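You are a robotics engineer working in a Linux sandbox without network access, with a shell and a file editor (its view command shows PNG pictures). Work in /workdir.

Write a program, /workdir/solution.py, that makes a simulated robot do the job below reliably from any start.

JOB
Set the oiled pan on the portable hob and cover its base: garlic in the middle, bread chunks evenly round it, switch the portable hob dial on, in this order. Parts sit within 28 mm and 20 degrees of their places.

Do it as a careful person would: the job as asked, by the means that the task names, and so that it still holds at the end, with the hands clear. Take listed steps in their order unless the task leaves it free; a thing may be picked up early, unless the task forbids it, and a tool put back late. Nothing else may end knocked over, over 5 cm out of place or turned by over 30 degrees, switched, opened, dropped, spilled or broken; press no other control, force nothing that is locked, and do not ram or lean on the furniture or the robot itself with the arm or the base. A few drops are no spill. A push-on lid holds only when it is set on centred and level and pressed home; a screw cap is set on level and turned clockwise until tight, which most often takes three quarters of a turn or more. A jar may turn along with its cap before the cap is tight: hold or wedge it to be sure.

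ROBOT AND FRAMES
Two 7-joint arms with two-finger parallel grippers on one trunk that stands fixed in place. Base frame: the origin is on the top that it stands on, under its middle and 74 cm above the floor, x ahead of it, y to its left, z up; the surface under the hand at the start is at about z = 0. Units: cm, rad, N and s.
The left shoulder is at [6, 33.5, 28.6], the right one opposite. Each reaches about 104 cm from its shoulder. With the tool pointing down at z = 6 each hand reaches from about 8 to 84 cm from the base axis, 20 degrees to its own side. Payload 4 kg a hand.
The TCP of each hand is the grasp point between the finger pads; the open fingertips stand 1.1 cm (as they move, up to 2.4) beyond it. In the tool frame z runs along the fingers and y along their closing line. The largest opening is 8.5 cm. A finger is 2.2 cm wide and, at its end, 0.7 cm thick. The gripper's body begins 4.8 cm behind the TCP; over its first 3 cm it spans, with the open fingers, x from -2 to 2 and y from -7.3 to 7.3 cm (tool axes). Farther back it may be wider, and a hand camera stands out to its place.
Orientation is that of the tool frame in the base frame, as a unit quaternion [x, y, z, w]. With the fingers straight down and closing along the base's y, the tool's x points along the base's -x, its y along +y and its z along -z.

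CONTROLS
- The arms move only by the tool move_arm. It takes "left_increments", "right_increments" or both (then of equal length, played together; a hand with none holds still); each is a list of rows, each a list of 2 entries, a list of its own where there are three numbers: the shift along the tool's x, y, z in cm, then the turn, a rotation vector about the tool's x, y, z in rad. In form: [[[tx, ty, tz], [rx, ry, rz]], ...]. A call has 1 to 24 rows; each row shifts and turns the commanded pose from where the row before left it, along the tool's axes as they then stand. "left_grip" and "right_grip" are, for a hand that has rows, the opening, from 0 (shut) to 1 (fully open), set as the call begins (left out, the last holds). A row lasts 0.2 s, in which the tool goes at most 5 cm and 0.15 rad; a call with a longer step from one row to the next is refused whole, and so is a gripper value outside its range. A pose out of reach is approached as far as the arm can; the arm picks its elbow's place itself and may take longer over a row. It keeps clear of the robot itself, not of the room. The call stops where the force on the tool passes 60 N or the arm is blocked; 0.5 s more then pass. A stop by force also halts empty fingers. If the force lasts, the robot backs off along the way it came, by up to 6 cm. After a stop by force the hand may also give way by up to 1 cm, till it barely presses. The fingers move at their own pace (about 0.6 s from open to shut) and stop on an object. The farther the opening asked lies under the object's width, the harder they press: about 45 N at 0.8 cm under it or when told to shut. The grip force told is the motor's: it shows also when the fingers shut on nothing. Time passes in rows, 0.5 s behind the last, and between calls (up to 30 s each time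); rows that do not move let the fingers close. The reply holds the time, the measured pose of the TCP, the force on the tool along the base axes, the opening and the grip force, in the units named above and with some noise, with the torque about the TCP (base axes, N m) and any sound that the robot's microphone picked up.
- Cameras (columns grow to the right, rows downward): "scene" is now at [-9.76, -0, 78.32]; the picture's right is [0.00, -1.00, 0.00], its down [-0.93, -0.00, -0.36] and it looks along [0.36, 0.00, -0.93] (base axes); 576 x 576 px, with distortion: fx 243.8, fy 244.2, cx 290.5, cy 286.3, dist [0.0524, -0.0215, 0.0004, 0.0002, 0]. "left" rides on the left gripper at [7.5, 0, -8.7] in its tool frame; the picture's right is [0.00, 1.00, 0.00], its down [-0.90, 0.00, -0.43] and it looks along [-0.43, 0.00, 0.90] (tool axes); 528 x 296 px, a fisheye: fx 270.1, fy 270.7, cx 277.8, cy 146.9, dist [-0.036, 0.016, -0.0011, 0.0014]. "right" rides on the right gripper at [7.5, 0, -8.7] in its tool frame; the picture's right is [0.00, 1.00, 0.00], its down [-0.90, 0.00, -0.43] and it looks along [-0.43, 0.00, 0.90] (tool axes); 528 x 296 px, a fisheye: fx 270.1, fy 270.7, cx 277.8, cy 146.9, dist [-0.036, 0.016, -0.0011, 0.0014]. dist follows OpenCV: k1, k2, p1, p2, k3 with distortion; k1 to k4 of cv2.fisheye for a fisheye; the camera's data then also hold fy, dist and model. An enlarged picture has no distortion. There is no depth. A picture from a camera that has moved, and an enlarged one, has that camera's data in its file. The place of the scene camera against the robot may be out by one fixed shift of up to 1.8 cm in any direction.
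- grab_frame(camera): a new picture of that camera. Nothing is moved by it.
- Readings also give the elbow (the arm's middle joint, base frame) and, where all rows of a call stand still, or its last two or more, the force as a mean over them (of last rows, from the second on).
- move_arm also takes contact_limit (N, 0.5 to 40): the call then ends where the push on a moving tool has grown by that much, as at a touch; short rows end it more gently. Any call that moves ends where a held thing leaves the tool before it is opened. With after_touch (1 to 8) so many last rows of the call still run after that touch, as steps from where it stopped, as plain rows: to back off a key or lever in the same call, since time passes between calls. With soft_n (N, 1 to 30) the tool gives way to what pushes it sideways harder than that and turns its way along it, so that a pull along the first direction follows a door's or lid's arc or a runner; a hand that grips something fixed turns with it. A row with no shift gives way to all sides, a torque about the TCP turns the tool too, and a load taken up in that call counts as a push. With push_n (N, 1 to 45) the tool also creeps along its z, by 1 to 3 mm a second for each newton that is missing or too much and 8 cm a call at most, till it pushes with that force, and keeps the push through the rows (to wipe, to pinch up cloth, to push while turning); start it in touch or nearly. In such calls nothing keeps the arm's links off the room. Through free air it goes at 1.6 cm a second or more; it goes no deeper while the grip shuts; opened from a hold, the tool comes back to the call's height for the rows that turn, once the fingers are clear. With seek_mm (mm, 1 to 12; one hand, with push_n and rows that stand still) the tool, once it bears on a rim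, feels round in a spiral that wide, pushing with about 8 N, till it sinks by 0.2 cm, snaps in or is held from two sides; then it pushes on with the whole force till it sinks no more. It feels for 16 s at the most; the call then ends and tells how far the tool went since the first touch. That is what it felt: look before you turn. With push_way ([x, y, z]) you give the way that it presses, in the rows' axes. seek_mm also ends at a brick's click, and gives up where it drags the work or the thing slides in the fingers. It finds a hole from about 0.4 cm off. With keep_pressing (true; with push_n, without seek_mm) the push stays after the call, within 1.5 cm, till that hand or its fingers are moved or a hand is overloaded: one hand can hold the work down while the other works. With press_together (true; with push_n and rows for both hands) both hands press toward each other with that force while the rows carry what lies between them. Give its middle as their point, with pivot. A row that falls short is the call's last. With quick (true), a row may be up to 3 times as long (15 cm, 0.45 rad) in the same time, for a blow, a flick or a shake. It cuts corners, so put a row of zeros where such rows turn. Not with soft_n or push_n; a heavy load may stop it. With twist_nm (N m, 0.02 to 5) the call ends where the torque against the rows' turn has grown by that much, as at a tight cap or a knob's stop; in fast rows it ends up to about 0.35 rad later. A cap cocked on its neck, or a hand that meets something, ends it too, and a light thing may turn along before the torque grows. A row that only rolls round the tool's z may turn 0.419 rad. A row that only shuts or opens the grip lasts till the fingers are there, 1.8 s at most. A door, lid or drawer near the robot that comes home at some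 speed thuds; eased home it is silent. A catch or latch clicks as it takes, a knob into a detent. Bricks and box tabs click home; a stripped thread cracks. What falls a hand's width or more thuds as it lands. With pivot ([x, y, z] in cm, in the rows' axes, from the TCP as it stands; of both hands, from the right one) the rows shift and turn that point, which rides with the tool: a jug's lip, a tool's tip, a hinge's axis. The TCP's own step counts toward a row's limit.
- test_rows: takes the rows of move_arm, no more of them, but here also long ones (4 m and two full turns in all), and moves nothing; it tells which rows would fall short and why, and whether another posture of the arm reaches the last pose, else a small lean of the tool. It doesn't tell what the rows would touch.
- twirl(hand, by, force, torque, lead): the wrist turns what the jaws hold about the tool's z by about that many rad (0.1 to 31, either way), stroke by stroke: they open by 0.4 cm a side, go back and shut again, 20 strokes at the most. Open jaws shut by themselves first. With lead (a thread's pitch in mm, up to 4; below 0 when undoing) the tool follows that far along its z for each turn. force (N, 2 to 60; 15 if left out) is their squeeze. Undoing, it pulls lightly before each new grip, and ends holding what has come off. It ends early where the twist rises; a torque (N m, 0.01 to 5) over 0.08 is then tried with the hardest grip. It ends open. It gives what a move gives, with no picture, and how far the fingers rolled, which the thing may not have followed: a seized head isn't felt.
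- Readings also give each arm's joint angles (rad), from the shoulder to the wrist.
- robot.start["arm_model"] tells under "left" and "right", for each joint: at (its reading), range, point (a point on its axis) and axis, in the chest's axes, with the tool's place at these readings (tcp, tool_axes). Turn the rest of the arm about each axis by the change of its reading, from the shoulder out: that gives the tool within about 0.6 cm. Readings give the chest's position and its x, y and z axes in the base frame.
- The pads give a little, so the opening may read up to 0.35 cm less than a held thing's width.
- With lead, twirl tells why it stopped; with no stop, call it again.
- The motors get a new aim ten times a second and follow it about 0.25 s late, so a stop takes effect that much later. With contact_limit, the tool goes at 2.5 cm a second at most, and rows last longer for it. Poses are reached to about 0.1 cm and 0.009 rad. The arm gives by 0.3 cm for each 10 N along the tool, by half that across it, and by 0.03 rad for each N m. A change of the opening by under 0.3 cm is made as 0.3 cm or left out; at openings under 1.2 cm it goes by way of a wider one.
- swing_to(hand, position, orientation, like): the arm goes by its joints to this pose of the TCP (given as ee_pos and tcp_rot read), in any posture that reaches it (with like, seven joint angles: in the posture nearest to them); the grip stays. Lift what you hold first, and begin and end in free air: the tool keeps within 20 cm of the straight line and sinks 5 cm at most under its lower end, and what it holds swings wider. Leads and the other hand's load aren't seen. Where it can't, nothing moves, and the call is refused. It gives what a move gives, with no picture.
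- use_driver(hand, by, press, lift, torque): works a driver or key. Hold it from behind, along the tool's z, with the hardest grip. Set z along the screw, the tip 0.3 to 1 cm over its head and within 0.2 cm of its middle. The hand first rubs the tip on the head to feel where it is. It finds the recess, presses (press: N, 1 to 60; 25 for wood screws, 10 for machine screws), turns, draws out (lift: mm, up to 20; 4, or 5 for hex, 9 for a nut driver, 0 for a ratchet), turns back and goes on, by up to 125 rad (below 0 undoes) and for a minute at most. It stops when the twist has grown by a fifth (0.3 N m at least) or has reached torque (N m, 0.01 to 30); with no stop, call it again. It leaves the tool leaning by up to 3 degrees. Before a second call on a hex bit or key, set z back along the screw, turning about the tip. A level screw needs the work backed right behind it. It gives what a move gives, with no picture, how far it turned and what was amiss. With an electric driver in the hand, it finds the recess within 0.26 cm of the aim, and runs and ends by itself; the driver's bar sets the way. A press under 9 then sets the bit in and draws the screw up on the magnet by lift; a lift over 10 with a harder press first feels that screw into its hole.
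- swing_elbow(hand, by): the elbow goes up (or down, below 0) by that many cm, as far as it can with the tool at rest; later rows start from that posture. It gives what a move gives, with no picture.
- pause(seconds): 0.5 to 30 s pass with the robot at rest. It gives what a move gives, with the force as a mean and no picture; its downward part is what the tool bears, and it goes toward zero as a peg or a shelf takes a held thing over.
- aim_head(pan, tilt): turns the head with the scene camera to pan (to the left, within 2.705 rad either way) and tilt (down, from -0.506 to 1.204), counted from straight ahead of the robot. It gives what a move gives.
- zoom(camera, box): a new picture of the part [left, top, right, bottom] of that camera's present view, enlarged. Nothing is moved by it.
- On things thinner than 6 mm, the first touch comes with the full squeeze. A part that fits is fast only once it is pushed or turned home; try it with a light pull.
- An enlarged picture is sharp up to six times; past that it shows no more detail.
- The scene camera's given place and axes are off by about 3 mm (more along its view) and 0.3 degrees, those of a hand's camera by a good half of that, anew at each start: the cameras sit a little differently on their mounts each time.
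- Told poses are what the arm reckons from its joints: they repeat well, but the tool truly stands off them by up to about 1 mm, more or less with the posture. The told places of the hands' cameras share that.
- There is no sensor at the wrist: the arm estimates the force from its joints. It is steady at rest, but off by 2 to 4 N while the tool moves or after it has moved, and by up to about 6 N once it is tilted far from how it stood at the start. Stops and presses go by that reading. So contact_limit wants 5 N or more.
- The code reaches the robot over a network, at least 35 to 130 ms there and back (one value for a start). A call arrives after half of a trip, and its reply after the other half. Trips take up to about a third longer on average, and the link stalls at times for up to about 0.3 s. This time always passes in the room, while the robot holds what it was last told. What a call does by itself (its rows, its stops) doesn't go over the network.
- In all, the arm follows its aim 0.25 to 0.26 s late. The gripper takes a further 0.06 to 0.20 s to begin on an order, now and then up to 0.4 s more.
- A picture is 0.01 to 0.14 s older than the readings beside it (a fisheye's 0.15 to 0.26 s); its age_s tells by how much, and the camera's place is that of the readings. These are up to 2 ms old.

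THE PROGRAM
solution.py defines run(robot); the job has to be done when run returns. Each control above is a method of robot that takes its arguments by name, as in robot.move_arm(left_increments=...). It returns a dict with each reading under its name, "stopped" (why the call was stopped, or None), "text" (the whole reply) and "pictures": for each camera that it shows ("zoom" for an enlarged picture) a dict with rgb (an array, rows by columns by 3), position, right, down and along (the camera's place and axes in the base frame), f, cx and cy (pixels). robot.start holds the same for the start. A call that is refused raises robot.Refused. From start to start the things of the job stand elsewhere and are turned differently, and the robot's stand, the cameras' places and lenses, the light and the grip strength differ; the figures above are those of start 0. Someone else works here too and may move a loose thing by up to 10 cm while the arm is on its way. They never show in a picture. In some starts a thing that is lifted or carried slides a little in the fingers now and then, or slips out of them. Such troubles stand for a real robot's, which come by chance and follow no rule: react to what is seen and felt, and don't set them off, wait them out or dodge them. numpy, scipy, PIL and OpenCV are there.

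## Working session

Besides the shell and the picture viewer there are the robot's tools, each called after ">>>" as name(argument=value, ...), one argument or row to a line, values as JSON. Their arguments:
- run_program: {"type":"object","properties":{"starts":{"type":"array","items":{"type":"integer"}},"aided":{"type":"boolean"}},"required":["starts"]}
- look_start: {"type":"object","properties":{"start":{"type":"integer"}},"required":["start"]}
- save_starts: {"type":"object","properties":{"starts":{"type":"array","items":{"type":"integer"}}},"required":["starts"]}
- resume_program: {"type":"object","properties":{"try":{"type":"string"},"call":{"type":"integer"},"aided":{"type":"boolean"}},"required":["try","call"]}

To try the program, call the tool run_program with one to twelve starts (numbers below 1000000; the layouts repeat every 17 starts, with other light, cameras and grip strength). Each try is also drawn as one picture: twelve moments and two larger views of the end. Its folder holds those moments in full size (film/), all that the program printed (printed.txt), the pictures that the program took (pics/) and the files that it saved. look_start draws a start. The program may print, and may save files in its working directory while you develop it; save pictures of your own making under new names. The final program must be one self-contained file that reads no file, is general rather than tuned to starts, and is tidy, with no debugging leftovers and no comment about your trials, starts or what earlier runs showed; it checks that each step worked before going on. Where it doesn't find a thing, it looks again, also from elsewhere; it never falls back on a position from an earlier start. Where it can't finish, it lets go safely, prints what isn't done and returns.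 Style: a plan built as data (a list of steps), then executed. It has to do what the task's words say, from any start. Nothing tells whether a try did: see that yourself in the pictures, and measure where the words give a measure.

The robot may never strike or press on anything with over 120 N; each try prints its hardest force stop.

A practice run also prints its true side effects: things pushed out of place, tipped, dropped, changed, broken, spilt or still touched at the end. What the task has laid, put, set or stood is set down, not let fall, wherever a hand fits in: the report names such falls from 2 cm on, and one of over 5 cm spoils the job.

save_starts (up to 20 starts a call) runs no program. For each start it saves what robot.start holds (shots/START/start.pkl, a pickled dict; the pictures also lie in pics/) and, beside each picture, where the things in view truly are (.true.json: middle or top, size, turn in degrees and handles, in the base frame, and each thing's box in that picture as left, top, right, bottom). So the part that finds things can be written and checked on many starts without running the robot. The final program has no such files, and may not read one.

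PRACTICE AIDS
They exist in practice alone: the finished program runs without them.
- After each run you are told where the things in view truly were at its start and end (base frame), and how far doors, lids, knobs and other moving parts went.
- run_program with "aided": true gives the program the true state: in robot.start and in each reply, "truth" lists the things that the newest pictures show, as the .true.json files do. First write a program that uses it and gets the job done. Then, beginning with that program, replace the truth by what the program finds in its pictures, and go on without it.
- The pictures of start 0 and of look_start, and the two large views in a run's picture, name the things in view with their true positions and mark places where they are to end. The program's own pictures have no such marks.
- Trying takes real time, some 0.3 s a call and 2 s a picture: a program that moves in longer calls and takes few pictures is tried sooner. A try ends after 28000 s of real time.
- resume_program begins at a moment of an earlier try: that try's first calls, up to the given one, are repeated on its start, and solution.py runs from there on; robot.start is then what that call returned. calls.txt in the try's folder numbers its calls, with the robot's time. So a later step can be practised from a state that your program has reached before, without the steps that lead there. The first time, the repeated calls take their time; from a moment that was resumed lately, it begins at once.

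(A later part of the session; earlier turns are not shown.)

```bash
cd /workdir && cat dev/p8_job.py
```

```text
# ------------------------------------------------------------------ the job

OVERVIEW, CLOSE_UP = 44, 25
PAN_LOOKOUTS = [(44, 38), (24, 38)], [(52, 22), (32, 22), (32, 48)]
HOB_LOOKOUTS = [(40, -8), (22, -8)], [(32, 12), (32, -28), (50, -8)]
FOOD_LOOKOUTS = ([(22, -12), (22, -38), (42, -38), (42, -12)],
                 [(32, -25), (50, -25), (32, -54), (14, -52), (14, -20), (14, 6), (50, 8)])
TOUCH = 6.0


def placed(frame, goal, far=1.3, turn=np.radians(12)):
    return np.less(apart(frame, goal), (far, turn)).all()


class Cook:
    """The steps of the job. Each looks first, does what is still to do, and raises Trouble if that fails."""

    def __init__(self, robot):
        self.left, self.right = Arm(robot, "left"), Arm(robot, "right")
        self.room = Room([self.left, self.right])
        self.kinds = {kind.name: kind for kind in (Clove(), Chunk())}
        self.white, self.load, self.surveyed = {}, None, False

    # ---- getting about

    def travel(self, arm, goal):
        if placed(arm.pose, goal, 0.15, 0.02):
            return
        balls, solids = hand_balls(arm.opening), self.room.solids(arm, self.load and self.load.part)
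        if clearance(solids, carry_balls(goal, balls)) <= 0:
            raise Trouble(f"the {arm.side} hand has no room where it should go")
        if self.load:
            balls = np.vstack([balls, [*inv(self.load.grip)[:3, 3], self.load.part.kind.radius]])
        arm.follow(arm.route(goal, solids, balls))
        arm.lift_elbow()

    def view(self, arm, point, distance, yaw=0.0):
        """Take the camera over a point, if there is room for the hand; tells whether there was."""
        goals = np.array([arm.aimed_at(point, distance, yaw, pitch) for pitch in (0.25, 0.1, -0.05, 0.45, -0.25)])
        usable = arm.reaches(goals[:, None]) & (clearance(self.room.solids(arm), carry_balls(goals, hand_balls(FULL_OPENING))) > 3.5)
        if usable.any():
            self.travel(arm, goals[usable.argmax()])
        return usable.any()

    def tour(self, arm, spots, level=0.0):
        """Take the arm's open hand over each spot in turn, leaving out those that it cannot get to."""
        if arm.opening < FULL_OPENING - 0.3:
            arm.grip(FULL_OPENING)
        for x, y in spots:
            with suppress(Trouble):
                if self.view(arm, np.array([x, y, level]), OVERVIEW):
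                    yield arm

    def park(self, arm):
        self.travel(arm, arm.aimed_at(np.array([26, np.sign(arm.foot[1]) * 38, 0]), OVERVIEW))

    def get_ready(self):
        for arm, y in ((self.left, 38), (self.right, -38)):
            arm.slide(raised(arm.pose, max(38 - arm.pose[2, 3], 1)))
            arm.swing(arm.aimed_at(np.array([36, y, 0]), OVERVIEW + 3))

    # ---- the hob and its dial

    def find_hob(self):
        """Find the hob. Two views of its dial from opposite sides also tell how the camera sits on its mount."""
        arm, views = self.right, []
        for spots in HOB_LOOKOUTS:
            views += [arm.look_wide() for _ in self.tour(arm, spots)]
            self.room.hob = find_hob(views) if views else None
            if self.room.hob is not None:
                break
        else:
            raise Trouble("the hob is not to be seen")
        (first, one), (second, other) = [(self.look_at_dial(side), arm.pose) for side in (-1, 1)]
        shift = np.linalg.lstsq((other - one)[:2, :3], (first - second)[:2, 3], rcond=0.1)[0]
        if length(shift) < 0.8:
            arm.lens_shift += shift
            self.room.hob[:2, 3] += (first[:3, 3] + one[:3, :3] @ shift - self.room.dial)[:2]

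    def look_at_dial(self, side):
        """The dial's frame, seen with the camera to the left (1) or the right (-1) of the arm."""
        arm, point = self.right, self.room.dial
        seen = self.view(arm, point, CLOSE_UP, np.arctan2(*(point - arm.shoulder)[1::-1]) + side * np.pi / 2)
        dial = find_dial(arm.look_closely(point, 4.2), point) if seen else None
        if dial is None:
            raise Trouble("the dial's pointer is not to be seen")
        return dial

    def switch_on(self):
        arm, room, opening = self.right, self.room, 2 * DIAL_RADIUS + 1.4
        for side in (-1, -1, 1, 1):
            dial = self.look_at_dial(side)
            turn = wrapped(yaw_of(room.hob) + DIAL_ON - yaw_of(dial))
            if abs(turn) < 0.1:
                return
            tools = downward(dial[:3, 3] + (fingertip(2 * DIAL_RADIUS) - 1.4) * UP,
                             np.add.outer(turns(24), np.linspace(0, turn - 0.08, 10)))
            gaps = clearance(room.solids(arm), carry_balls(raised(tools, 2.5), hand_balls(opening + 4))).min(1)
            path = tools[np.argmax(np.where(arm.reaches(tools) & arm.reaches(raised(tools, APPROACH)), gaps, -9))]
            arm.grip(opening)
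            self.travel(arm, raised(path[0], LIFT))
            arm.slide(path[0], contact_limit=2 * TOUCH)
            arm.grip(2 * DIAL_RADIUS - 0.5)
            arm.follow(line(arm.pose, path[-1], turn_step=0.06), slack=np.inf, twist_nm=0.6)
            arm.grip(opening)
            arm.slide(raised(arm.pose, LIFT))
        raise Trouble("the dial does not stay at ON")

    # ---- the pan

    def measure_pan(self, arm, near):
        """Whether views from either side of a point show the pan there; notes its pose."""
        views = [arm.look_wide() for _ in self.tour(arm, [near[:2] + (side, 0) for side in (10, -10)], near[2])]
        pan = find_pan(views, self.white[arm], near, 4) if views else None
        if pan is not None:
            self.room.note_pan(pan)
        return pan is not None

    def find_pan(self):
        self.park(self.right)
        arm, views = self.left, []
        for spots in PAN_LOOKOUTS:
            views += [arm.look_wide() for _ in self.tour(arm, spots)]
            if not views:
                continue
            self.white.setdefault(arm, table_tone(views))
            oil, oily = find_oil(views, self.white[arm], np.array([35, 28, 0]), 34)
            near = oil[:3, 3] * [1, 1, 0]
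            if HOB_TOP in self.room.levels_at(near, -4, pan=False):
                near = find_oil(views, self.white[arm], near + HOB_TOP * UP, 6)[0][:3, 3] - PAN_FLOOR * UP
            if self.measure_pan(arm, near):
                return
        raise Trouble("the pan is not to be seen")

    def pan_is_set(self):
        hob = self.room.hob
        return self.measure_pan(self.right, hob[:3, 3]) and placed(self.room.pan, hob @ spin(2, HANDLE_HEADING), 1.8)

    def set_pan(self):
        goal = self.room.hob @ spin(2, HANDLE_HEADING)
        for _ in range(3):
            self.find_pan()
            if placed(self.room.pan, goal, 1.2, 0.1):
                break
            self.carry_pan(goal)
            if placed(self.room.pan, goal):
                break
        self.park(self.left)
        if not self.pan_is_set():
            raise Trouble("the pan is not square on the ring")

    def carry_pan(self, goal):
        arm, room = self.left, self.room
        grip, path = room.pan_move(arm, goal)
        arm.grip(3.0)
        self.travel(arm, backed(room.pan @ grip, APPROACH))
        for goal_tool in (backed(room.pan @ grip, 4), room.pan @ grip):
            arm.slide(goal_tool, contact_limit=2 * TOUCH)
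            oil, oily = find_oil([arm.look()], self.white[arm], room.pan[:3, 3], 3)
            if oily < 0.25 or length((oil - room.pan)[:2, 3]) > 1.4:
                raise Trouble("the pan has been moved")
        arm.grip(0)
        if arm.opening < 0.12:
            raise Trouble("the fingers missed the pan's rim")
        try:
            arm.follow([frame @ grip for frame in path], slack=1.2)
        finally:
            self.lower_pan(grip)

    def lower_pan(self, grip):
        """Set the pan down on what is under it, and take the fingers off its rim."""
        arm = self.left
        pan = arm.pose @ inv(grip)
        drop = pan[2, 3] - max(self.room.levels_at(pan[:3, 3], OIL_RADIUS, pan=False))
        if arm.opening > 0.12:
            arm.slide(raised(arm.pose, -drop - 0.1), 0.4, slack=np.inf, contact_limit=8)
        self.room.pan = raised(pan, -drop)
        arm.grip(3.0)
        arm.slide(backed(arm.pose, APPROACH))

    # ---- finding the garlic and the bread

    def survey(self):
        """Find the board, the leaflet and all parts, from further places if some are missing or in doubt."""
        arm, room, views, tiles = self.right, self.room, [], []
        over_pan = [room.pan[:2, 3] + (side, 0) for side in (-5, 5)] if room.pan is not None else []
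        for spots, least in ((over_pan + FOOD_LOOKOUTS[0], 1.1), (FOOD_LOOKOUTS[1], 0.8)):
            for _ in self.tour(arm, spots):
                views.append(arm.look_wide())
                tiles.append(arm.look_sharp())
            if not views:
                continue
            self.white.setdefault(arm, table_tone(views))
            room.board = find_board(views, self.white[arm])
            if room.leaflet is None:
                room.leaflet = find_leaflet([view for view in views if view.eye[0] > 35])
            wanted = {kind: sum(place[0] == name for place in PLACES) for name, kind in self.kinds.items()}
            candidates = [pair for kind, count in wanted.items() for pair in self.parts_in(tiles, kind, count)]
            room.parts = most_convincing(candidates, wanted, least)
            if len(room.parts) == len(PLACES):
                break
        self.surveyed = True

    def sights(self, kind, pictures, near, most=4):
        showing = [picture for picture in pictures if picture.shows(near, picture.focal[0] * 1.5 / length(near - picture.eye))]
        return [Sight(kind, picture, self.white[self.right], near, self.room.covers(near))
                for picture in sorted(showing, key=lambda picture: length(picture.eye - near))[:most]]

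    def parts_in(self, tiles, kind, count):
        """What may be parts of a kind in some pictures, where they were last seen or anywhere else, with their merits."""
        room, found = self.room, []
        for frame in [part.frame for part in room.parts if part.kind is kind]:
            if sights := self.sights(kind, tiles, frame[:3, 3], 3):
                again = refit_part(sights, frame, [0.2, 0.2, 0, 0, 0, 0.12])
                if quality(sights, again) > kind.convincing:
                    found.append((frame if placed(again, frame, 0.4, 0.17) else again, quality(sights, again) + 0.1))
        for tile in tiles if len(found) < count else ():
            pixel = (tile.eye[2] - 2) / tile.focal[0]
            for at in kind.likely_pixels(tile.rgb, self.white[self.right], pixel):
                for near in room.places_under(tile, at, kind.stand):
                    if any(length(near - frame[:3, 3]) < 1.5 for frame, _ in found) or not tile.shows(near, 1.5 / pixel):
                        continue
                    sights = self.sights(kind, tiles, near, 3)
                    frame = sights and fit_part(kind, sights, near, room.levels_at(near))
                    if sights and room.could_hold(frame[:3, 3]):
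                        found.append((frame, quality(sights, frame) + 0.03 * len(sights)))
        return [(Part(kind, frame), merit / kind.convincing - 0.25 * sum(length(frame[:3, 3] - spot) < 2 for spot in room.vacant_spots))
                for frame, merit in found]

    def examine(self, part):
        """Fit a part's pose to close views of it; one that leans gets more views."""
        arm, room, kind = self.right, self.room, part.kind
        near, pictures = part.frame[:3, 3], []
        room.vacant_spots.append(near)
        for count in (2, 4):
            while len(pictures) < count:
                self.travel(arm, room.next_view(arm, part, CLOSE_UP, pictures))
                pictures.append(arm.look_closely(near, 5.2))
            sights = self.sights(kind, pictures, near)
            frame = fit_part(kind, sights, near, room.levels_at(near))
            if quality(sights, frame) > kind.convincing and tilt_of(frame) < 0.1:
                break
        if quality(sights, frame) < 0.85 * kind.convincing or overlaps(Part(kind, frame), [other for other in room.parts if other is not part]):
            raise Trouble(f"a {kind.name} is not where it was seen")
        room.vacant_spots = [spot for spot in room.vacant_spots[:-1] if length(spot - frame[:3, 3]) > 3]
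        part.frame = frame

    def glance(self, part):
        """Whether one look from where the hand is shows a part about where it is thought to be; corrects its pose."""
        near = part.frame[:3, 3]
        sights = self.sights(part.kind, [self.right.look_closely(near, 4.6)], near)
        if not sights:
            return False
        frame = refit_part(sights, part.frame, [0.2, 0.2, 0, 0, 0, 0.12])
        if quality(sights, frame) < part.kind.convincing or not placed(frame, part.frame, 0.7, 0.25):
            return False
        part.frame = frame
        return True

    # ---- moving them

    def reach_for(self, move):
        """Bring the open fingers before a part; tells whether it still lies as it did when the move was planned."""
        arm, part, planned = self.right, move.part, move.part.frame
        arm.grip(move.width + 2 * move.gap)
        self.travel(arm, backed(planned @ move.grip, APPROACH))
        if self.glance(part):
            part.frame = between(planned, part.frame, 0.4)
        else:
            self.examine(part)
            self.travel(arm, backed(planned @ move.grip, APPROACH))
        return placed(part.frame, planned, 0.7, 0.25)

    def pick(self, move):
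        arm, part = self.right, move.part
        tool = part.frame @ move.grip
        self.room.failed_grips.append(tool)
        arm.slide(backed(tool, 3.5))
        arm.slide(tool, slack=0.35, contact_limit=TOUCH)
        if move.width > SHUT and not arm.close_gently(move.width, part.kind.squeeze):
            raise Trouble(f"the fingers found no {part.kind.name}")
        if move.lifted:
            self.load = move
            arm.slide(raised(arm.pose, LIFT), 1.0)

    def holds(self):
        """Whether the part is still between the fingers. So light a grip may not show in the force; then the camera tells."""
        arm, kind = self.right, self.load.part.kind
        if arm.squeeze() > FAINT_SQUEEZE:
            return True
        frame = arm.pose @ inv(self.load.grip)
        fingers = np.split(carry(arm.pose, hand_balls(arm.opening)[:2 * len(FINGER), :3]), 2)
        return quality([Sight(kind, arm.look_closely(frame[:3, 3], 4.2), self.white[arm], frame[:3, 3], fingers)], frame) > 0.1

    def put(self, goal):
        """Take the part in the hand to a pose, and let go of it there."""
        arm, move = self.right, self.load
        tool = raised(goal @ move.grip, 0.1)
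        self.travel(arm, raised(tool, LIFT))
        if not self.holds():
            raise Trouble(f"the {move.part.kind.name} has slipped")
        arm.slide(raised(tool, 3.0))
        arm.slide(tool, 0.4, slack=1.5, contact_limit=TOUCH)
        self.release(move)

    def shove(self, move):
        """Take a part along its surface. If it turns loose in the fingers, they still push it on."""
        arm = self.right
        for _ in range(3):
            arm.slide(move.goal @ move.grip, 0.4, slack=np.inf, contact_limit=TOUCH)
            if "held thing" not in (arm.reply["stopped"] or ""):
                break
        self.release(move)

    def release(self, move):
        arm = self.right
        frame = arm.pose @ inv(move.grip)
        for gap in (RELEASE_GAP, 0.3, 0.5):
            arm.grip(max(move.width + 2 * gap, arm.opening + 0.35))
            if arm.squeeze() < FAINT_SQUEEZE:
                break
        move.part.frame, self.load = raised(frame, -0.1), None
        arm.follow(line(arm.pose, backed(arm.pose, 3), 1.2) + line(backed(arm.pose, 3), backed(arm.pose, APPROACH)))

    def goal_of(self, place):
        name, frame = place
        return raised(self.room.pan @ spin(2, -HANDLE_HEADING) @ frame, PAN_FLOOR + self.kinds[name].stand)

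    def part_at(self, place):
        return next((part for part in self.room.parts
                     if part.kind.name == place[0] and placed(part.frame, self.goal_of(place))), None)

    def take_stock(self):
        if not self.pan_is_set():
            self.set_pan()
        self.survey()

    def part_for(self, place):
        """The part to move next for a place: one that lies in its way, or else a spare one of its kind."""
        goal, settled = self.goal_of(place), [self.part_at(other) for other in PLACES]
        spare = [part for part in self.room.parts if part not in settled]
        choice = ([part for part in spare if length((part.frame - goal)[:2, 3]) < 4]
                  or [part for part in spare if part.kind.name == place[0]])
        if not choice:
            raise Trouble(f"no {place[0]} is to be seen")
        return self.room.choose(self.right, choice, goal, sum(map(bool, settled)) > len(PLACES) / 2)

    def move_of_neighbour(self, part, goal):
        """A move that takes away a chunk which keeps the fingers from a part."""
        other = self.room.blocker(self.right, part, goal)
        if other:
            self.examine(other)
            if move := self.room.move_nearer(self.right, other, goal):
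                return move
        raise Trouble(f"the fingers cannot get at a {part.kind.name}")

    def lay(self, place):
        """Bring a part to a place in the pan: at once if one grip suits both ends, else by way of a free spot."""
        if not self.surveyed:
            self.take_stock()
        arm, room, goal, aside = self.right, self.room, self.goal_of(place), None
        for _ in range(8):
            if self.part_at(place):
                return
            part = self.part_for(place)
            if part is not aside:
                self.examine(part)
            if self.part_at(place):
                return
            direct = part.kind.name == place[0] and room.move_to(arm, part, goal, 8.0 if part is aside else 5.0)
            move = direct or room.move_nearer(arm, part, goal) or self.move_of_neighbour(part, goal)
            if self.reach_for(move):
                self.pick(move)
                if move.lifted:
                    self.put(move.goal)
                else:
                    self.shove(move)
                room.failed_grips.pop()
                if not direct or not self.glance(part):
                    self.examine(move.part)
                    aside = move.part
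        raise Trouble(f"the {place[0]} does not stay in its place")

    def check_base(self):
        """Look at the pan and all that is in it afresh, and put right what has shifted or has had to make room."""
        self.take_stock()
        for place in 2 * PLACES:
            self.lay(place)

    # ---- after trouble, and at the end

    def put_back(self):
        """Set what the right hand holds down where it came from or, failing that, on what is under it."""
        try:
            self.put(self.load.part.frame)
        except Trouble:
            if self.load and self.holds():
                self.right.slide(raised(self.right.pose, -self.right.pose[2, 3]), 0.5, slack=np.inf, contact_limit=TOUCH)
                self.release(self.load)

    def let_go(self):
        """Put back what the right hand holds, and draw both hands up."""
        self.surveyed = False
        if self.load and self.holds():
            self.put_back()
        self.load = None
        for arm in (self.left, self.right):
            if arm.pose[2, 3] < 18:
                arm.grip(arm.opening + 0.5)
                arm.slide(backed(arm.pose, 5), slack=np.inf)
                arm.slide(raised(arm.pose, max(24 - arm.pose[2, 3], 1)), slack=np.inf)

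    def withdraw(self):
        for arm in (self.right, self.left):
            self.park(arm)


PLACES = [("garlic clove", spin(2, GARLIC_HEADING))] + [
    ("bread chunk", spin(2, np.radians(turn)) @ pose((radius, 0, 0))) for radius, turn in BREAD_PLACES]

PLAN = [
    ("raise the hands", Cook.get_ready),
    ("find the hob", Cook.find_hob),
    ("find the garlic and the bread", Cook.survey),
    ("set the pan on the hob", Cook.set_pan),
    *[(f"lay a {place[0]} in place {number}", Cook.lay, place) for number, place in enumerate(PLACES)],
    ("check the pan's base", Cook.check_base),
    ("switch the hob on", Cook.switch_on),
    ("draw the hands back", Cook.withdraw),
]
LET_GO = "let go", Cook.let_go
RETRIES = 16


def run(robot):
    cook = Cook(robot)

    def succeeds(title, action, *details):
        try:
            action(cook, *details)
        except (Trouble, robot.Refused) as trouble:
            print(f"{title}: {trouble}")
            return False
        return True

    for number, step in enumerate(PLAN):
        if not succeeds(*step) and not any(succeeds(*LET_GO) and succeeds(*step) for _ in range(RETRIES)):
            if succeeds(*LET_GO):
                succeeds(*PLAN[-1])
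            print("Not done:", "; ".join(title for title, *_ in PLAN[number:]))
            return
    print("Done: the pan is on the hob with its base covered, and the hob is on.")
```

```bash
cd /workdir && cat dev/p7_room.py
```

```text
# ------------------------------------------------------------------ the room, and ways to move things in it

APPROACH, LIFT, STEEPEST_GRIP = 8.0, 5.0, 1.35
FINGER_GAPS = {0.7: 0.0, 0.35: 0.8}
RELEASE_GAP, LEAST_ROOM = 0.15, 0.15
SURFACE_TRUST = 0.15
PAN_BALLS = np.array([(*(radius * heading(turn))[:2], z, size) for turn in turns(24)
                      for radius, z, size in ((OIL_RADIUS, 0.4, 0.4), (RIM_RADIUS, RIM_HEIGHT, 0.1))]
                     + [(*point, HANDLE_RADIUS) for point in np.linspace(*HANDLE, 7)])


@dataclass(eq=False)
class Part:
    kind: Kind
    frame: np.ndarray


@dataclass(eq=False)
class Move:
    """How a part is gripped (the tool's pose in its frame, the width, the fingers' gap) and where it is put."""
    part: Part
    grip: np.ndarray
    width: float
    gap: float
    goal: np.ndarray
    cost: float
    lifted: bool = True


def overlaps(part, others):
    """Whether the core of a part lies within any of some others."""
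    core = carry(part.frame, np.vstack([0.6 * part.kind.corners, [0, 0, 0]]))
    return any(other.kind.solid(other.frame)(core).min() < PART_GIVE for other in others)


def most_convincing(candidates, wanted, least):
    """Of pairs (part, merit), the best parts that can all be there at once, and of each kind no more than are wanted."""
    parts = []
    for part, merit in sorted(candidates, key=lambda pair: -pair[1]):
        if (merit > least and sum(other.kind is part.kind for other in parts) < wanted[part.kind]
                and not overlaps(part, parts) and not any(overlaps(other, [part]) for other in parts)):
            parts.append(part)
    return parts


def pan_solid(frame):
    back = inv(frame)

    def distance(points):
        local = carry(back, points)
        section = np.stack([length(local[..., :2]), local[..., 2]], -1)
        wall = off_segment(section, (OIL_RADIUS + 0.2, PAN_FLOOR), (RIM_RADIUS - 0.15, RIM_HEIGHT)) - 0.15
        base = beyond(section - (OIL_RADIUS, PAN_FLOOR - SURFACE_TRUST))
        return np.min([wall, base, off_segment(local, *HANDLE) - HANDLE_RADIUS], axis=0)
    return distance


class Room:
    """Where things stand, as far as they have been seen."""

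    def __init__(self, arms):
        self.arms, self.parts = arms, []
        self.hob = self.pan = self.board = self.leaflet = None
        self.left_edge = None
        self.failed_grips, self.vacant_spots = [], []

    def note_pan(self, frame):
        """The room is taken to be bare no farther to the left than the pan or the left arm have been seen to reach."""
        self.pan = frame
        reach = carry(frame, PAN_BALLS[:, :3])[:, 1].max() + 4
        self.left_edge = max(self.left_edge or self.arms[0].shoulder[1] + 18, reach)

    def solids(self, arm, without=None, carried=()):
        """All that this arm must keep off."""
        found = [lambda points: points[..., 2] + SURFACE_TRUST, column(np.zeros(3), 6, 10), column(np.zeros(3), 4, 90)]
        found += [column(other.foot, 6, other.shoulder[2] + 6) for other in self.arms]
        found += [other.solid() for other in self.arms if other is not arm]
        if self.hob is not None:
            found += [block(self.hob, *HOB_CORNERS), column(self.dial, DIAL_RADIUS, self.dial[2])]
        if self.board is not None:
            found.append(block(self.board, (-BOARD_HALF, -BOARD_HALF, -BOARD_TOP), (BOARD_HALF, BOARD_HALF, -SURFACE_TRUST)))
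        if self.leaflet is not None:
            found.append(block(self.leaflet, (-0.2, -LEAFLET_HALF - 2.5, -3), (8, LEAFLET_HALF + 2.5, LEAFLET_LENGTH)))
        if self.pan is not None:
            found.append(lambda points: self.left_edge - points[..., 1])
            found += [pan_solid(self.pan)] if without is not self.pan else []
        return found + [part.kind.solid(part.frame) for part in self.parts if part is not without and part not in carried]

    @property
    def dial(self):
        return carry(self.hob, DIAL[None])[0]

    def in_pan(self, point):
        return self.pan is not None and length(point[:2] - self.pan[:2, 3]) < RIM_RADIUS

    def levels_at(self, point, margin=1.0, pan=True):
        """The heights of the surfaces on which something at this point may stand."""
        if pan and self.in_pan(point):
            return [self.pan[2, 3] + PAN_FLOOR]
        offs = {level: off[0] for level, off in self.off_tops(point[None]).items()}
        return [level for level, off in offs.items() if off < margin] + ([0.0] if min(offs.values()) > -margin else [])

    def off_tops(self, points):
        """How far points lie outside the outlines of the hob and the board, under the heights of their tops."""
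        tops = {HOB_TOP: (self.hob, *HOB_CORNERS), BOARD_TOP: (self.board, [-BOARD_HALF] * 2, [BOARD_HALF] * 2)}
        return {level: block(frame, (*low[:2], -99), (*high[:2], 99))(points)
                for level, (frame, low, high) in tops.items() if frame is not None}

    def could_hold(self, point):
        """Whether a part could lie here: not far above a surface, and not on the dial or in the leaflet's print."""
        in_print = self.leaflet is not None and block(self.leaflet, (-0.5, -LEAFLET_HALF - 2, -9), (40, LEAFLET_HALF + 2, 40))(point[None])[0] < 0
        in_robot = min(length((point - foot)[:2]) for foot in (np.zeros(3), *(arm.foot for arm in self.arms))) < 6
        return (not in_print and not in_robot and length(point - self.dial) > 2.5
                and any(0 < point[2] - level < 4.5 for level in self.levels_at(point, 2.5)))

    def places_under(self, picture, pixel, height):
        """The points at a height above some surface that a pixel may show."""
        levels = {0.0, BOARD_TOP, HOB_TOP} | ({self.pan[2, 3] + PAN_FLOOR} if self.pan is not None else set())
        points = [picture.ground(pixel, level + height) for level in sorted(levels)]
        return [point for point, level in zip(points, sorted(levels)) if level in self.levels_at(point) and self.could_hold(point)]

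    def covers(self, point):
        """The outlines of things that can hide a part at this point, or be taken for a piece of it."""
        (x0, y0, _), (x1, y1, _) = HOB_CORNERS
        found = [carry(part.frame, part.kind.corners) for part in self.parts if 2.4 < length(part.frame[:3, 3] - point) < 7.5]
        if point[2] < HOB_TOP:
            found.append(carry(self.hob, lattice(np.linspace(x0, x1, 9), np.linspace(y0, y1, 9)).reshape(-1, 3)))
        if self.pan is not None and not self.in_pan(point):
            found.append(carry(self.pan, RIM_RADIUS * heading(turns(24)) + RIM_HEIGHT * UP))
        return found

    def crowding(self, arm, part, feet):
        """How ill each point suits a part: for want of room, or as it lies near the trunk or out towards the table's edge."""
        balls = np.array([(*(radius * heading(turn))[:2], height, 0) for turn in turns(12)
                          for radius, height in ((0, 1), (3, 1), (6, 2.5), (9, 2.5), (12, 2.5))])
        gaps = np.array([clearance(self.solids(arm, part), carry_balls(pose(feet), ball[None])) for ball in balls])
        outlying = np.min(list(self.off_tops(feet).values()), axis=0)
        return (100 * (np.clip(1 - gaps, 0, 2).T / (2 + length(balls[:, :2])) ** 2).sum(1)
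                + 0.2 * abs(length(feet - arm.shoulder * [1, 1, 0]) - 36) + np.maximum(18 - feet[:, 0], 0)
                + 2 * np.maximum(outlying, 0) + 20 * np.maximum(outlying - 9, 0))

    def free_spot(self, arm, part):
        """A level place with room round it, where the arm is at ease."""
        points = lattice(np.arange(17, 56, 1.5), np.arange(-54, 0, 1.5)).reshape(-1, 3)
        levels = [self.levels_at(point, 4.0) for point in points]
        points = np.array([point + level[0] * UP for point, level in zip(points, levels) if level in ([0.0], [BOARD_TOP])])
        return points[self.crowding(arm, part, points).argmin()]

    def next_view(self, arm, part, distance, pictures):
        """A tool pose near the present one from which a part is in plain sight, and from another side than before."""
        point, solids = part.frame[:3, 3], self.solids(arm, part)
        tools = np.array([arm.aimed_at(point, distance, yaw, pitch)
                          for yaw in turns(18) for pitch in (0.25, -0.05, -0.35, -0.65, 0.55, 0.8)])
        ways = ((tools @ arm.mount)[:, :3, 3] - point) / distance
        lines = np.pad(point + ways[:, None] * np.arange(2.5, 20, 1.0)[:, None], [(0, 0), (0, 0), (0, 1)])
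        costs = (2 * np.maximum(2.0 - clearance(solids, lines), 0) + np.arccos(np.minimum(ways[:, 2], 1))
                 + 0.15 * np.abs(arm.angles(tools) - arm.angles(arm.pose)).sum(1))
        for picture in pictures:
            costs += 6 * np.maximum(0.55 - length(ways - (picture.eye - point) / distance), 0)
        usable = arm.reaches(tools[:, None]) & (clearance(solids, carry_balls(tools, hand_balls(arm.opening))) > 2)
        if not usable.any():
            raise Trouble(f"the camera cannot get near a {part.kind.name}")
        return tools[usable][costs[usable].argmin()]

    def access(self, arm, part, tools, widths, gap, least=LEAST_ROOM):
        """How cramped the hand is at each tool pose and on its ways to and from it; infinite where it cannot be."""
        solids, balls = self.solids(arm, part), hand_balls(widths, gap)
        ways = np.stack([backed(tools, APPROACH), backed(tools, 4), backed(tools, 2), tools,
                         raised(tools, 2), raised(tools, LIFT)], 1)
        room = np.where(arm.reaches(ways), 1.0, -1.0)
        for way in (3, 2, 4, 1, 5, 0):
            able = room > least
            room[able] = np.minimum(room[able], clearance(solids, carry_balls(ways[able, way], balls[able])))
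        return np.where(room > least, 6 * np.maximum(0.65 - room, 0) ** 2 + np.maximum(0.65 - room, 0), np.inf)

    def grip_costs(self, frame, grips):
        """The drawbacks of each grip on a part at a pose: its own, its slant, and its likeness to one that has failed."""
        picks = frame @ grips.poses
        costs = grips.costs + slant_cost(picks)
        for failed in self.failed_grips:
            costs += 1.5 * ((length((picks - failed)[:, :3, 3]) < 2) & (abs(picks[:, :3, 1] @ failed[:3, 1]) > 0.93))
        return costs

    def best_move(self, arm, part, grips, rests, spots, limit):
        """The least awkward move under a cost limit, or None. Each grip puts the part at its rest on one of the spots."""
        picks, puts = part.frame @ grips.poses, rests @ grips.poses
        costs = self.grip_costs(part.frame, grips) + slant_cost(puts) + lean_cost(rests)
        order, best = np.argsort(costs)[:np.sum(costs < limit)], None
        for batch, (gap, dearer) in product(np.array_split(order, len(order) // 300 + 1), FINGER_GAPS.items()):
            batch = batch[costs[batch] + dearer < limit]
            picked = costs[batch] + dearer + self.access(arm, part, picks[batch], grips.widths[batch], gap)
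            for spot in spots:
                batch, picked = batch[picked < limit], picked[picked < limit] + 0.1
                total = picked + self.access(arm, part, spot @ puts[batch], grips.widths[batch], RELEASE_GAP)
                if len(total) and total.min() < limit:
                    i, limit = batch[total.argmin()], total.min()
                    best = Move(part, grips.poses[i], grips.widths[i], gap, spot @ rests[i], limit)
        return best

    def move_to(self, arm, part, goal, limit):
        """A move that sets the part level on its goal, or just beside it where the neighbours crowd that."""
        spots = goal @ pose([(0, 0, 0), (0, 0.25, 0), (0, -0.25, 0), (-0.5, 0, 0), (0, 0.6, 0), (0, -0.6, 0)])
        corners, grips = np.pad(part.kind.corners, [(0, 0), (0, 1)]), part.kind.firm
        free = clearance(self.solids(arm, part), carry_balls(raised(spots, 0.4), corners)) > PART_GIVE
        return self.best_move(arm, part, grips, np.tile(np.eye(4), (len(grips.poses), 1, 1)), spots[free], limit)

    def awkwardness(self, arm, part, frame):
        """The drawback of the best plain grip from above that a part would allow at a pose."""
        grips = part.kind.firm
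        costs = self.grip_costs(frame, grips)
        plain = np.argsort(costs)[:300]
        return min((costs[plain] + self.access(arm, part, frame @ grips.poses[plain], grips.widths[plain], max(FINGER_GAPS))).min(), 8)

    def choose(self, arm, parts, goal, crowded):
        """The part to take to a goal next. Those that a plain upright grip suits are saved for the crowded places."""
        def hindrance(part):
            grips = part.kind.firm
            plain = (tilt_of(grips.poses) > np.pi - 0.1) & (abs(grips.poses[:, 1, 1]) > 0.99)
            cramped = self.access(arm, part, part.frame @ grips.poses[plain], grips.widths[plain], max(FINGER_GAPS))
            return min(cramped.min(), 9) + 9 * tilt_of(part.frame)

        parts = sorted(parts, key=hindrance)
        for part in parts if crowded else parts[::-1]:
            if len(parts) == 1 or self.move_to(arm, part, goal, 3.5):
                return part
        return next((part for part in parts if self.move_aside(arm, part, goal, part.kind.firm)), parts[0])

    def spots_before(self, arm, part, goal):
        """Frames on a free spot, first those from which the wrist need hardly turn to take the part on to its goal."""
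        spot = self.free_spot(arm, part)
        swings = [np.arctan2(*(point - arm.shoulder)[1::-1]) for point in (spot, goal[:3, 3])]
        return upright(spot, yaw_of(goal) + swings[0] - swings[1] + np.radians([0, 45, -45, 90, -90, 135, -135, 180]))

    def move_aside(self, arm, part, goal, grips, limit=35.0):
        """A move to a free spot that leaves the part as near upright as one of the grips can."""
        return self.best_move(arm, part, grips, most_upright(part.kind, grips), self.spots_before(arm, part, goal), limit)

    def ways_out(self, arm, part, share):
        """Straight ways along its surface on which that share of a part gets to more room, with their drawbacks."""
        whole, core = (np.pad(carry(raised(part.frame, 0.3), size * part.kind.corners), [(0, 0), (0, 1)]) for size in (1, share))
        lowest = carry(part.frame, part.kind.corners)[:, 2].min()
        level = min(self.levels_at(part.frame[:3, 3], 2), key=lambda level: abs(level - lowest))
        foot, solids, found = part.frame[:3, 3] * [1, 1, 0] + level * UP, self.solids(arm, part), []
        here = 0.3 * self.crowding(arm, part, foot[None])[0] + self.awkwardness(arm, part, part.frame)
        for yaw in [*(yaw_of(self.hob) + turns(16)), *(yaw_of(self.board) + turns(4) if self.board is not None else [])]:
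            shifts = np.outer(np.arange(29), heading(yaw))
            rubs, gaps = (np.minimum.accumulate(clearance(solids, carry_balls(pose(shifts), balls))) for balls in (whole, core))
            costs = 0.3 * self.crowding(arm, part, foot + shifts) + 0.1 * length(shifts) - 5 * np.minimum(rubs, 0)
            ends = [end for end in np.argsort(costs) if end > 3 and gaps[end] > min(gaps[0], 0) - 0.05
                    and self.levels_at(foot + shifts[end], 2) == [level]]
            found += [(pose(shifts[:end + 1]), costs[end] + self.awkwardness(arm, part, pose(shifts[end]) @ part.frame))
                      for end in ends[:1]]
        return sorted(((way, cost) for way, cost in found if cost < here - 1), key=lambda pair: pair[1])

    def passes(self, arm, part, tools, width, least):
        """Whether the hand has room all along a way, and to leave it at its end."""
        gaps = clearance(self.solids(arm, part), carry_balls(tools, hand_balls(width)))
        return arm.reaches(tools) and gaps.min() > least and self.access(arm, part, tools[-1:], [width], RELEASE_GAP, least)[0] < np.inf

    def drag(self, arm, part, grips):
        """A move that draws a hemmed-in part along its surface into the open."""
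        picks, holds = part.frame @ grips.poses, []
        for gap, dearer in FINGER_GAPS.items():
            costs = self.grip_costs(part.frame, grips) + dearer + self.access(arm, part, picks, grips.widths, gap)
            holds += [(i, gap, costs[i]) for i in np.argsort(costs)[:40] if costs[i] < np.inf]
        pairs = product(holds, self.ways_out(arm, part, 1.0) if holds else [])
        for (i, gap, cost), (way, _) in sorted(pairs, key=lambda pair: pair[0][2] + pair[1][1]):
            if self.passes(arm, part, way @ picks[i], grips.widths[i], LEAST_ROOM):
                return Move(part, grips.poses[i], grips.widths[i], gap, way[-1] @ part.frame, cost, lifted=False)
        return None

    def push(self, arm, part):
        """A move that pushes a part into the open with the fingers shut. It can turn on the way, so only its core must pass."""
        solids, seeds = self.solids(arm, part), tips_from_above(part.frame[:3, 3], 3000, (-1.3, -1.3, -1), (1.3, 1.3, 1.3))
        for way, _ in self.ways_out(arm, part, 0.5):
            def merits(tips):
                pushes = part.kind.pushes(part.frame, tips, way[1, :3, 3])
                tools = pose(np.linspace(0, way[-1, :3, 3], 4))[:, None] @ part.frame @ pushes.poses
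                gaps = clearance(solids, carry_balls(tools, hand_balls(SHUT))).min(0)
                return -self.grip_costs(part.frame, pushes) - 8 * np.maximum(0.5 - gaps, 0) - 30 * np.maximum(0.2 - gaps, 0)

            tips, scores = polished(merits, seeds[np.argsort(-merits(seeds))[:10]], [0.2, 0.2, 0.2, 0.1, 0.1, 0.15])
            pushes = part.kind.pushes(part.frame, tips[np.argsort(-scores)], way[1, :3, 3])
            for grip, cost in zip(pushes.poses, pushes.costs):
                tools = way @ part.frame @ grip
                if cost < 8 and self.access(arm, part, tools[:1], [SHUT], 0, 0)[0] < np.inf and self.passes(arm, part, tools, SHUT, 0):
                    return Move(part, grip, SHUT, 0, way[-1] @ part.frame, cost, lifted=False)
        return None

    def move_nearer(self, arm, part, goal):
        """A move after which a part is easier to take to its goal: by a firm grip if one has room and can right it."""
        firm = self.move_aside(arm, part, goal, part.kind.firm)
        if firm and tilt_of(firm.goal) < 0.6:
            return firm
        pinches = part.kind.pinches(part.frame)
        across = pinches.where(pinches.widths < part.kind.widest + 0.2)
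        if firm:
            return self.move_aside(arm, part, goal, across, firm.cost - 2) or firm
        would_topple = 0.15 < tilt_of(part.frame) < 1.1
        return (would_topple and self.move_aside(arm, part, goal, across, 7.5) or self.drag(arm, part, across)
                or self.move_aside(arm, part, goal, across) or self.push(arm, part) or self.drag(arm, part, pinches))

    def blocker(self, arm, part, goal):
        """A chunk without which a part could be moved, found by thinking the nearest ones away in turn; or None."""
        chunks, room = [other for other in self.parts if other is not part and other.kind.name == Chunk.name], copy(self)
        for chunk in sorted(chunks, key=lambda chunk: apart(chunk.frame, part.frame)[0])[:4]:
            room.parts = [other for other in room.parts if other is not chunk]
            if room.move_nearer(arm, part, goal):
                return chunk
        return None

    def pan_move(self, arm, goal):
        """A grip on the pan's rim, and a path that takes the pan to its goal, turning it as far as one grip can."""
        solids, hand = self.solids(arm, self.pan), hand_balls(0.4, 1.3)
        around = self.solids(arm, self.pan, [part for part in self.parts if self.in_pan(part.frame[:3, 3])])
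        height, turn = max(goal[2, 3], self.pan[2, 3]) + 2.6, wrapped(yaw_of(goal) - yaw_of(self.pan))
        lifted = raised(self.pan, height - self.pan[2, 3])
        ways = [turn, turn - np.sign(turn) * 2 * np.pi, 0.7 * turn, 0.4 * turn, 0, -0.4 * turn]
        sides = sorted(turns(24)[2:-1], key=lambda side: abs(abs(wrapped(side)) - 0.7))
        for way, side, flip, lateness in product(ways, sides, (0, np.pi), (1, 2.5, 0.4)):
            grip = (spin(2, side) @ pose((RIM_RADIUS - 0.1, 0, RIM_HEIGHT)) @ spin(1, WALL_LEAN)
                    @ downward((0, 0, -0.8), np.pi / 2 + flip))
            shares = eased(int(max(apart(self.pan, goal)[0] / 1.6, abs(way) / 0.06)) + 4)
            places = lifted[:3, 3] + np.outer(shares, goal[:3, 3] - lifted[:3, 3]) * [1, 1, 0]
            level = upright(places, yaw_of(self.pan) + way * np.interp(shares, [0, lateness / (1 + lateness), 1], [0, 1 / (1 + lateness), 1]))
            end = raised(level[-1], goal[2, 3] - height)
            tools = np.array([backed(self.pan @ grip, APPROACH), self.pan @ grip, lifted @ grip, *(level @ grip),
                              end @ grip, backed(end @ grip, APPROACH)])
            if (arm.reaches(tools) and clearance(solids, carry_balls(tools[:2], hand)).min() > 0.4
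                    and clearance(around, carry_balls(tools, hand)).min() > 0.4
                    and clearance(around, carry_balls(np.array([*level, raised(end, 0.5)]), PAN_BALLS)).min() > 0.4):
                return grip, line(self.pan, lifted, 1.2) + list(level)
        raise Trouble("no grip on the pan's rim can take it to the hob")


def slant_cost(tools):
    slants = np.pi - tilt_of(tools)
    return np.where(slants < STEEPEST_GRIP, 1.2 * slants ** 2, np.inf)


def lean_cost(rests):
    """The drawback of letting go of a part that leans: from far enough over it may not right itself."""
    return np.interp(tilt_of(rests), [0, 0.3, 0.7, np.pi], [0, 0.9, 4, 21])


def most_upright(kind, grips):
    """For each grip, the part's pose on the plane z = 0 that leans least while the hand stays off that plane."""
    axes = np.cross(grips.poses[:, :3, 2], -UP) + [1e-6, 0, 0]
    rests, open_ = np.tile(spin(0, np.pi), (len(axes), 1, 1)), np.arange(len(axes))
    for lean in np.radians(np.arange(0, 170, 8)):
        frames = pose(np.zeros((len(open_), 3)), Rotation.from_rotvec(lean * axes[open_] / length(axes[open_])[:, None]).as_matrix())
        frames = raised(frames, -(frames[:, 2, :3] @ kind.corners.T).min(1))
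        tools, balls = frames @ grips.poses[open_], hand_balls(grips.widths[open_], RELEASE_GAP)
        heights = (balls[..., :3] @ tools[:, 2, :3, None])[..., 0] + tools[:, 2, 3:] - 1.25 * balls[..., 3]
        fits = heights.min(1) > 0.1
        rests[open_[fits]], open_ = frames[fits], open_[~fits]
        if not len(open_):
            break
    return rests
```

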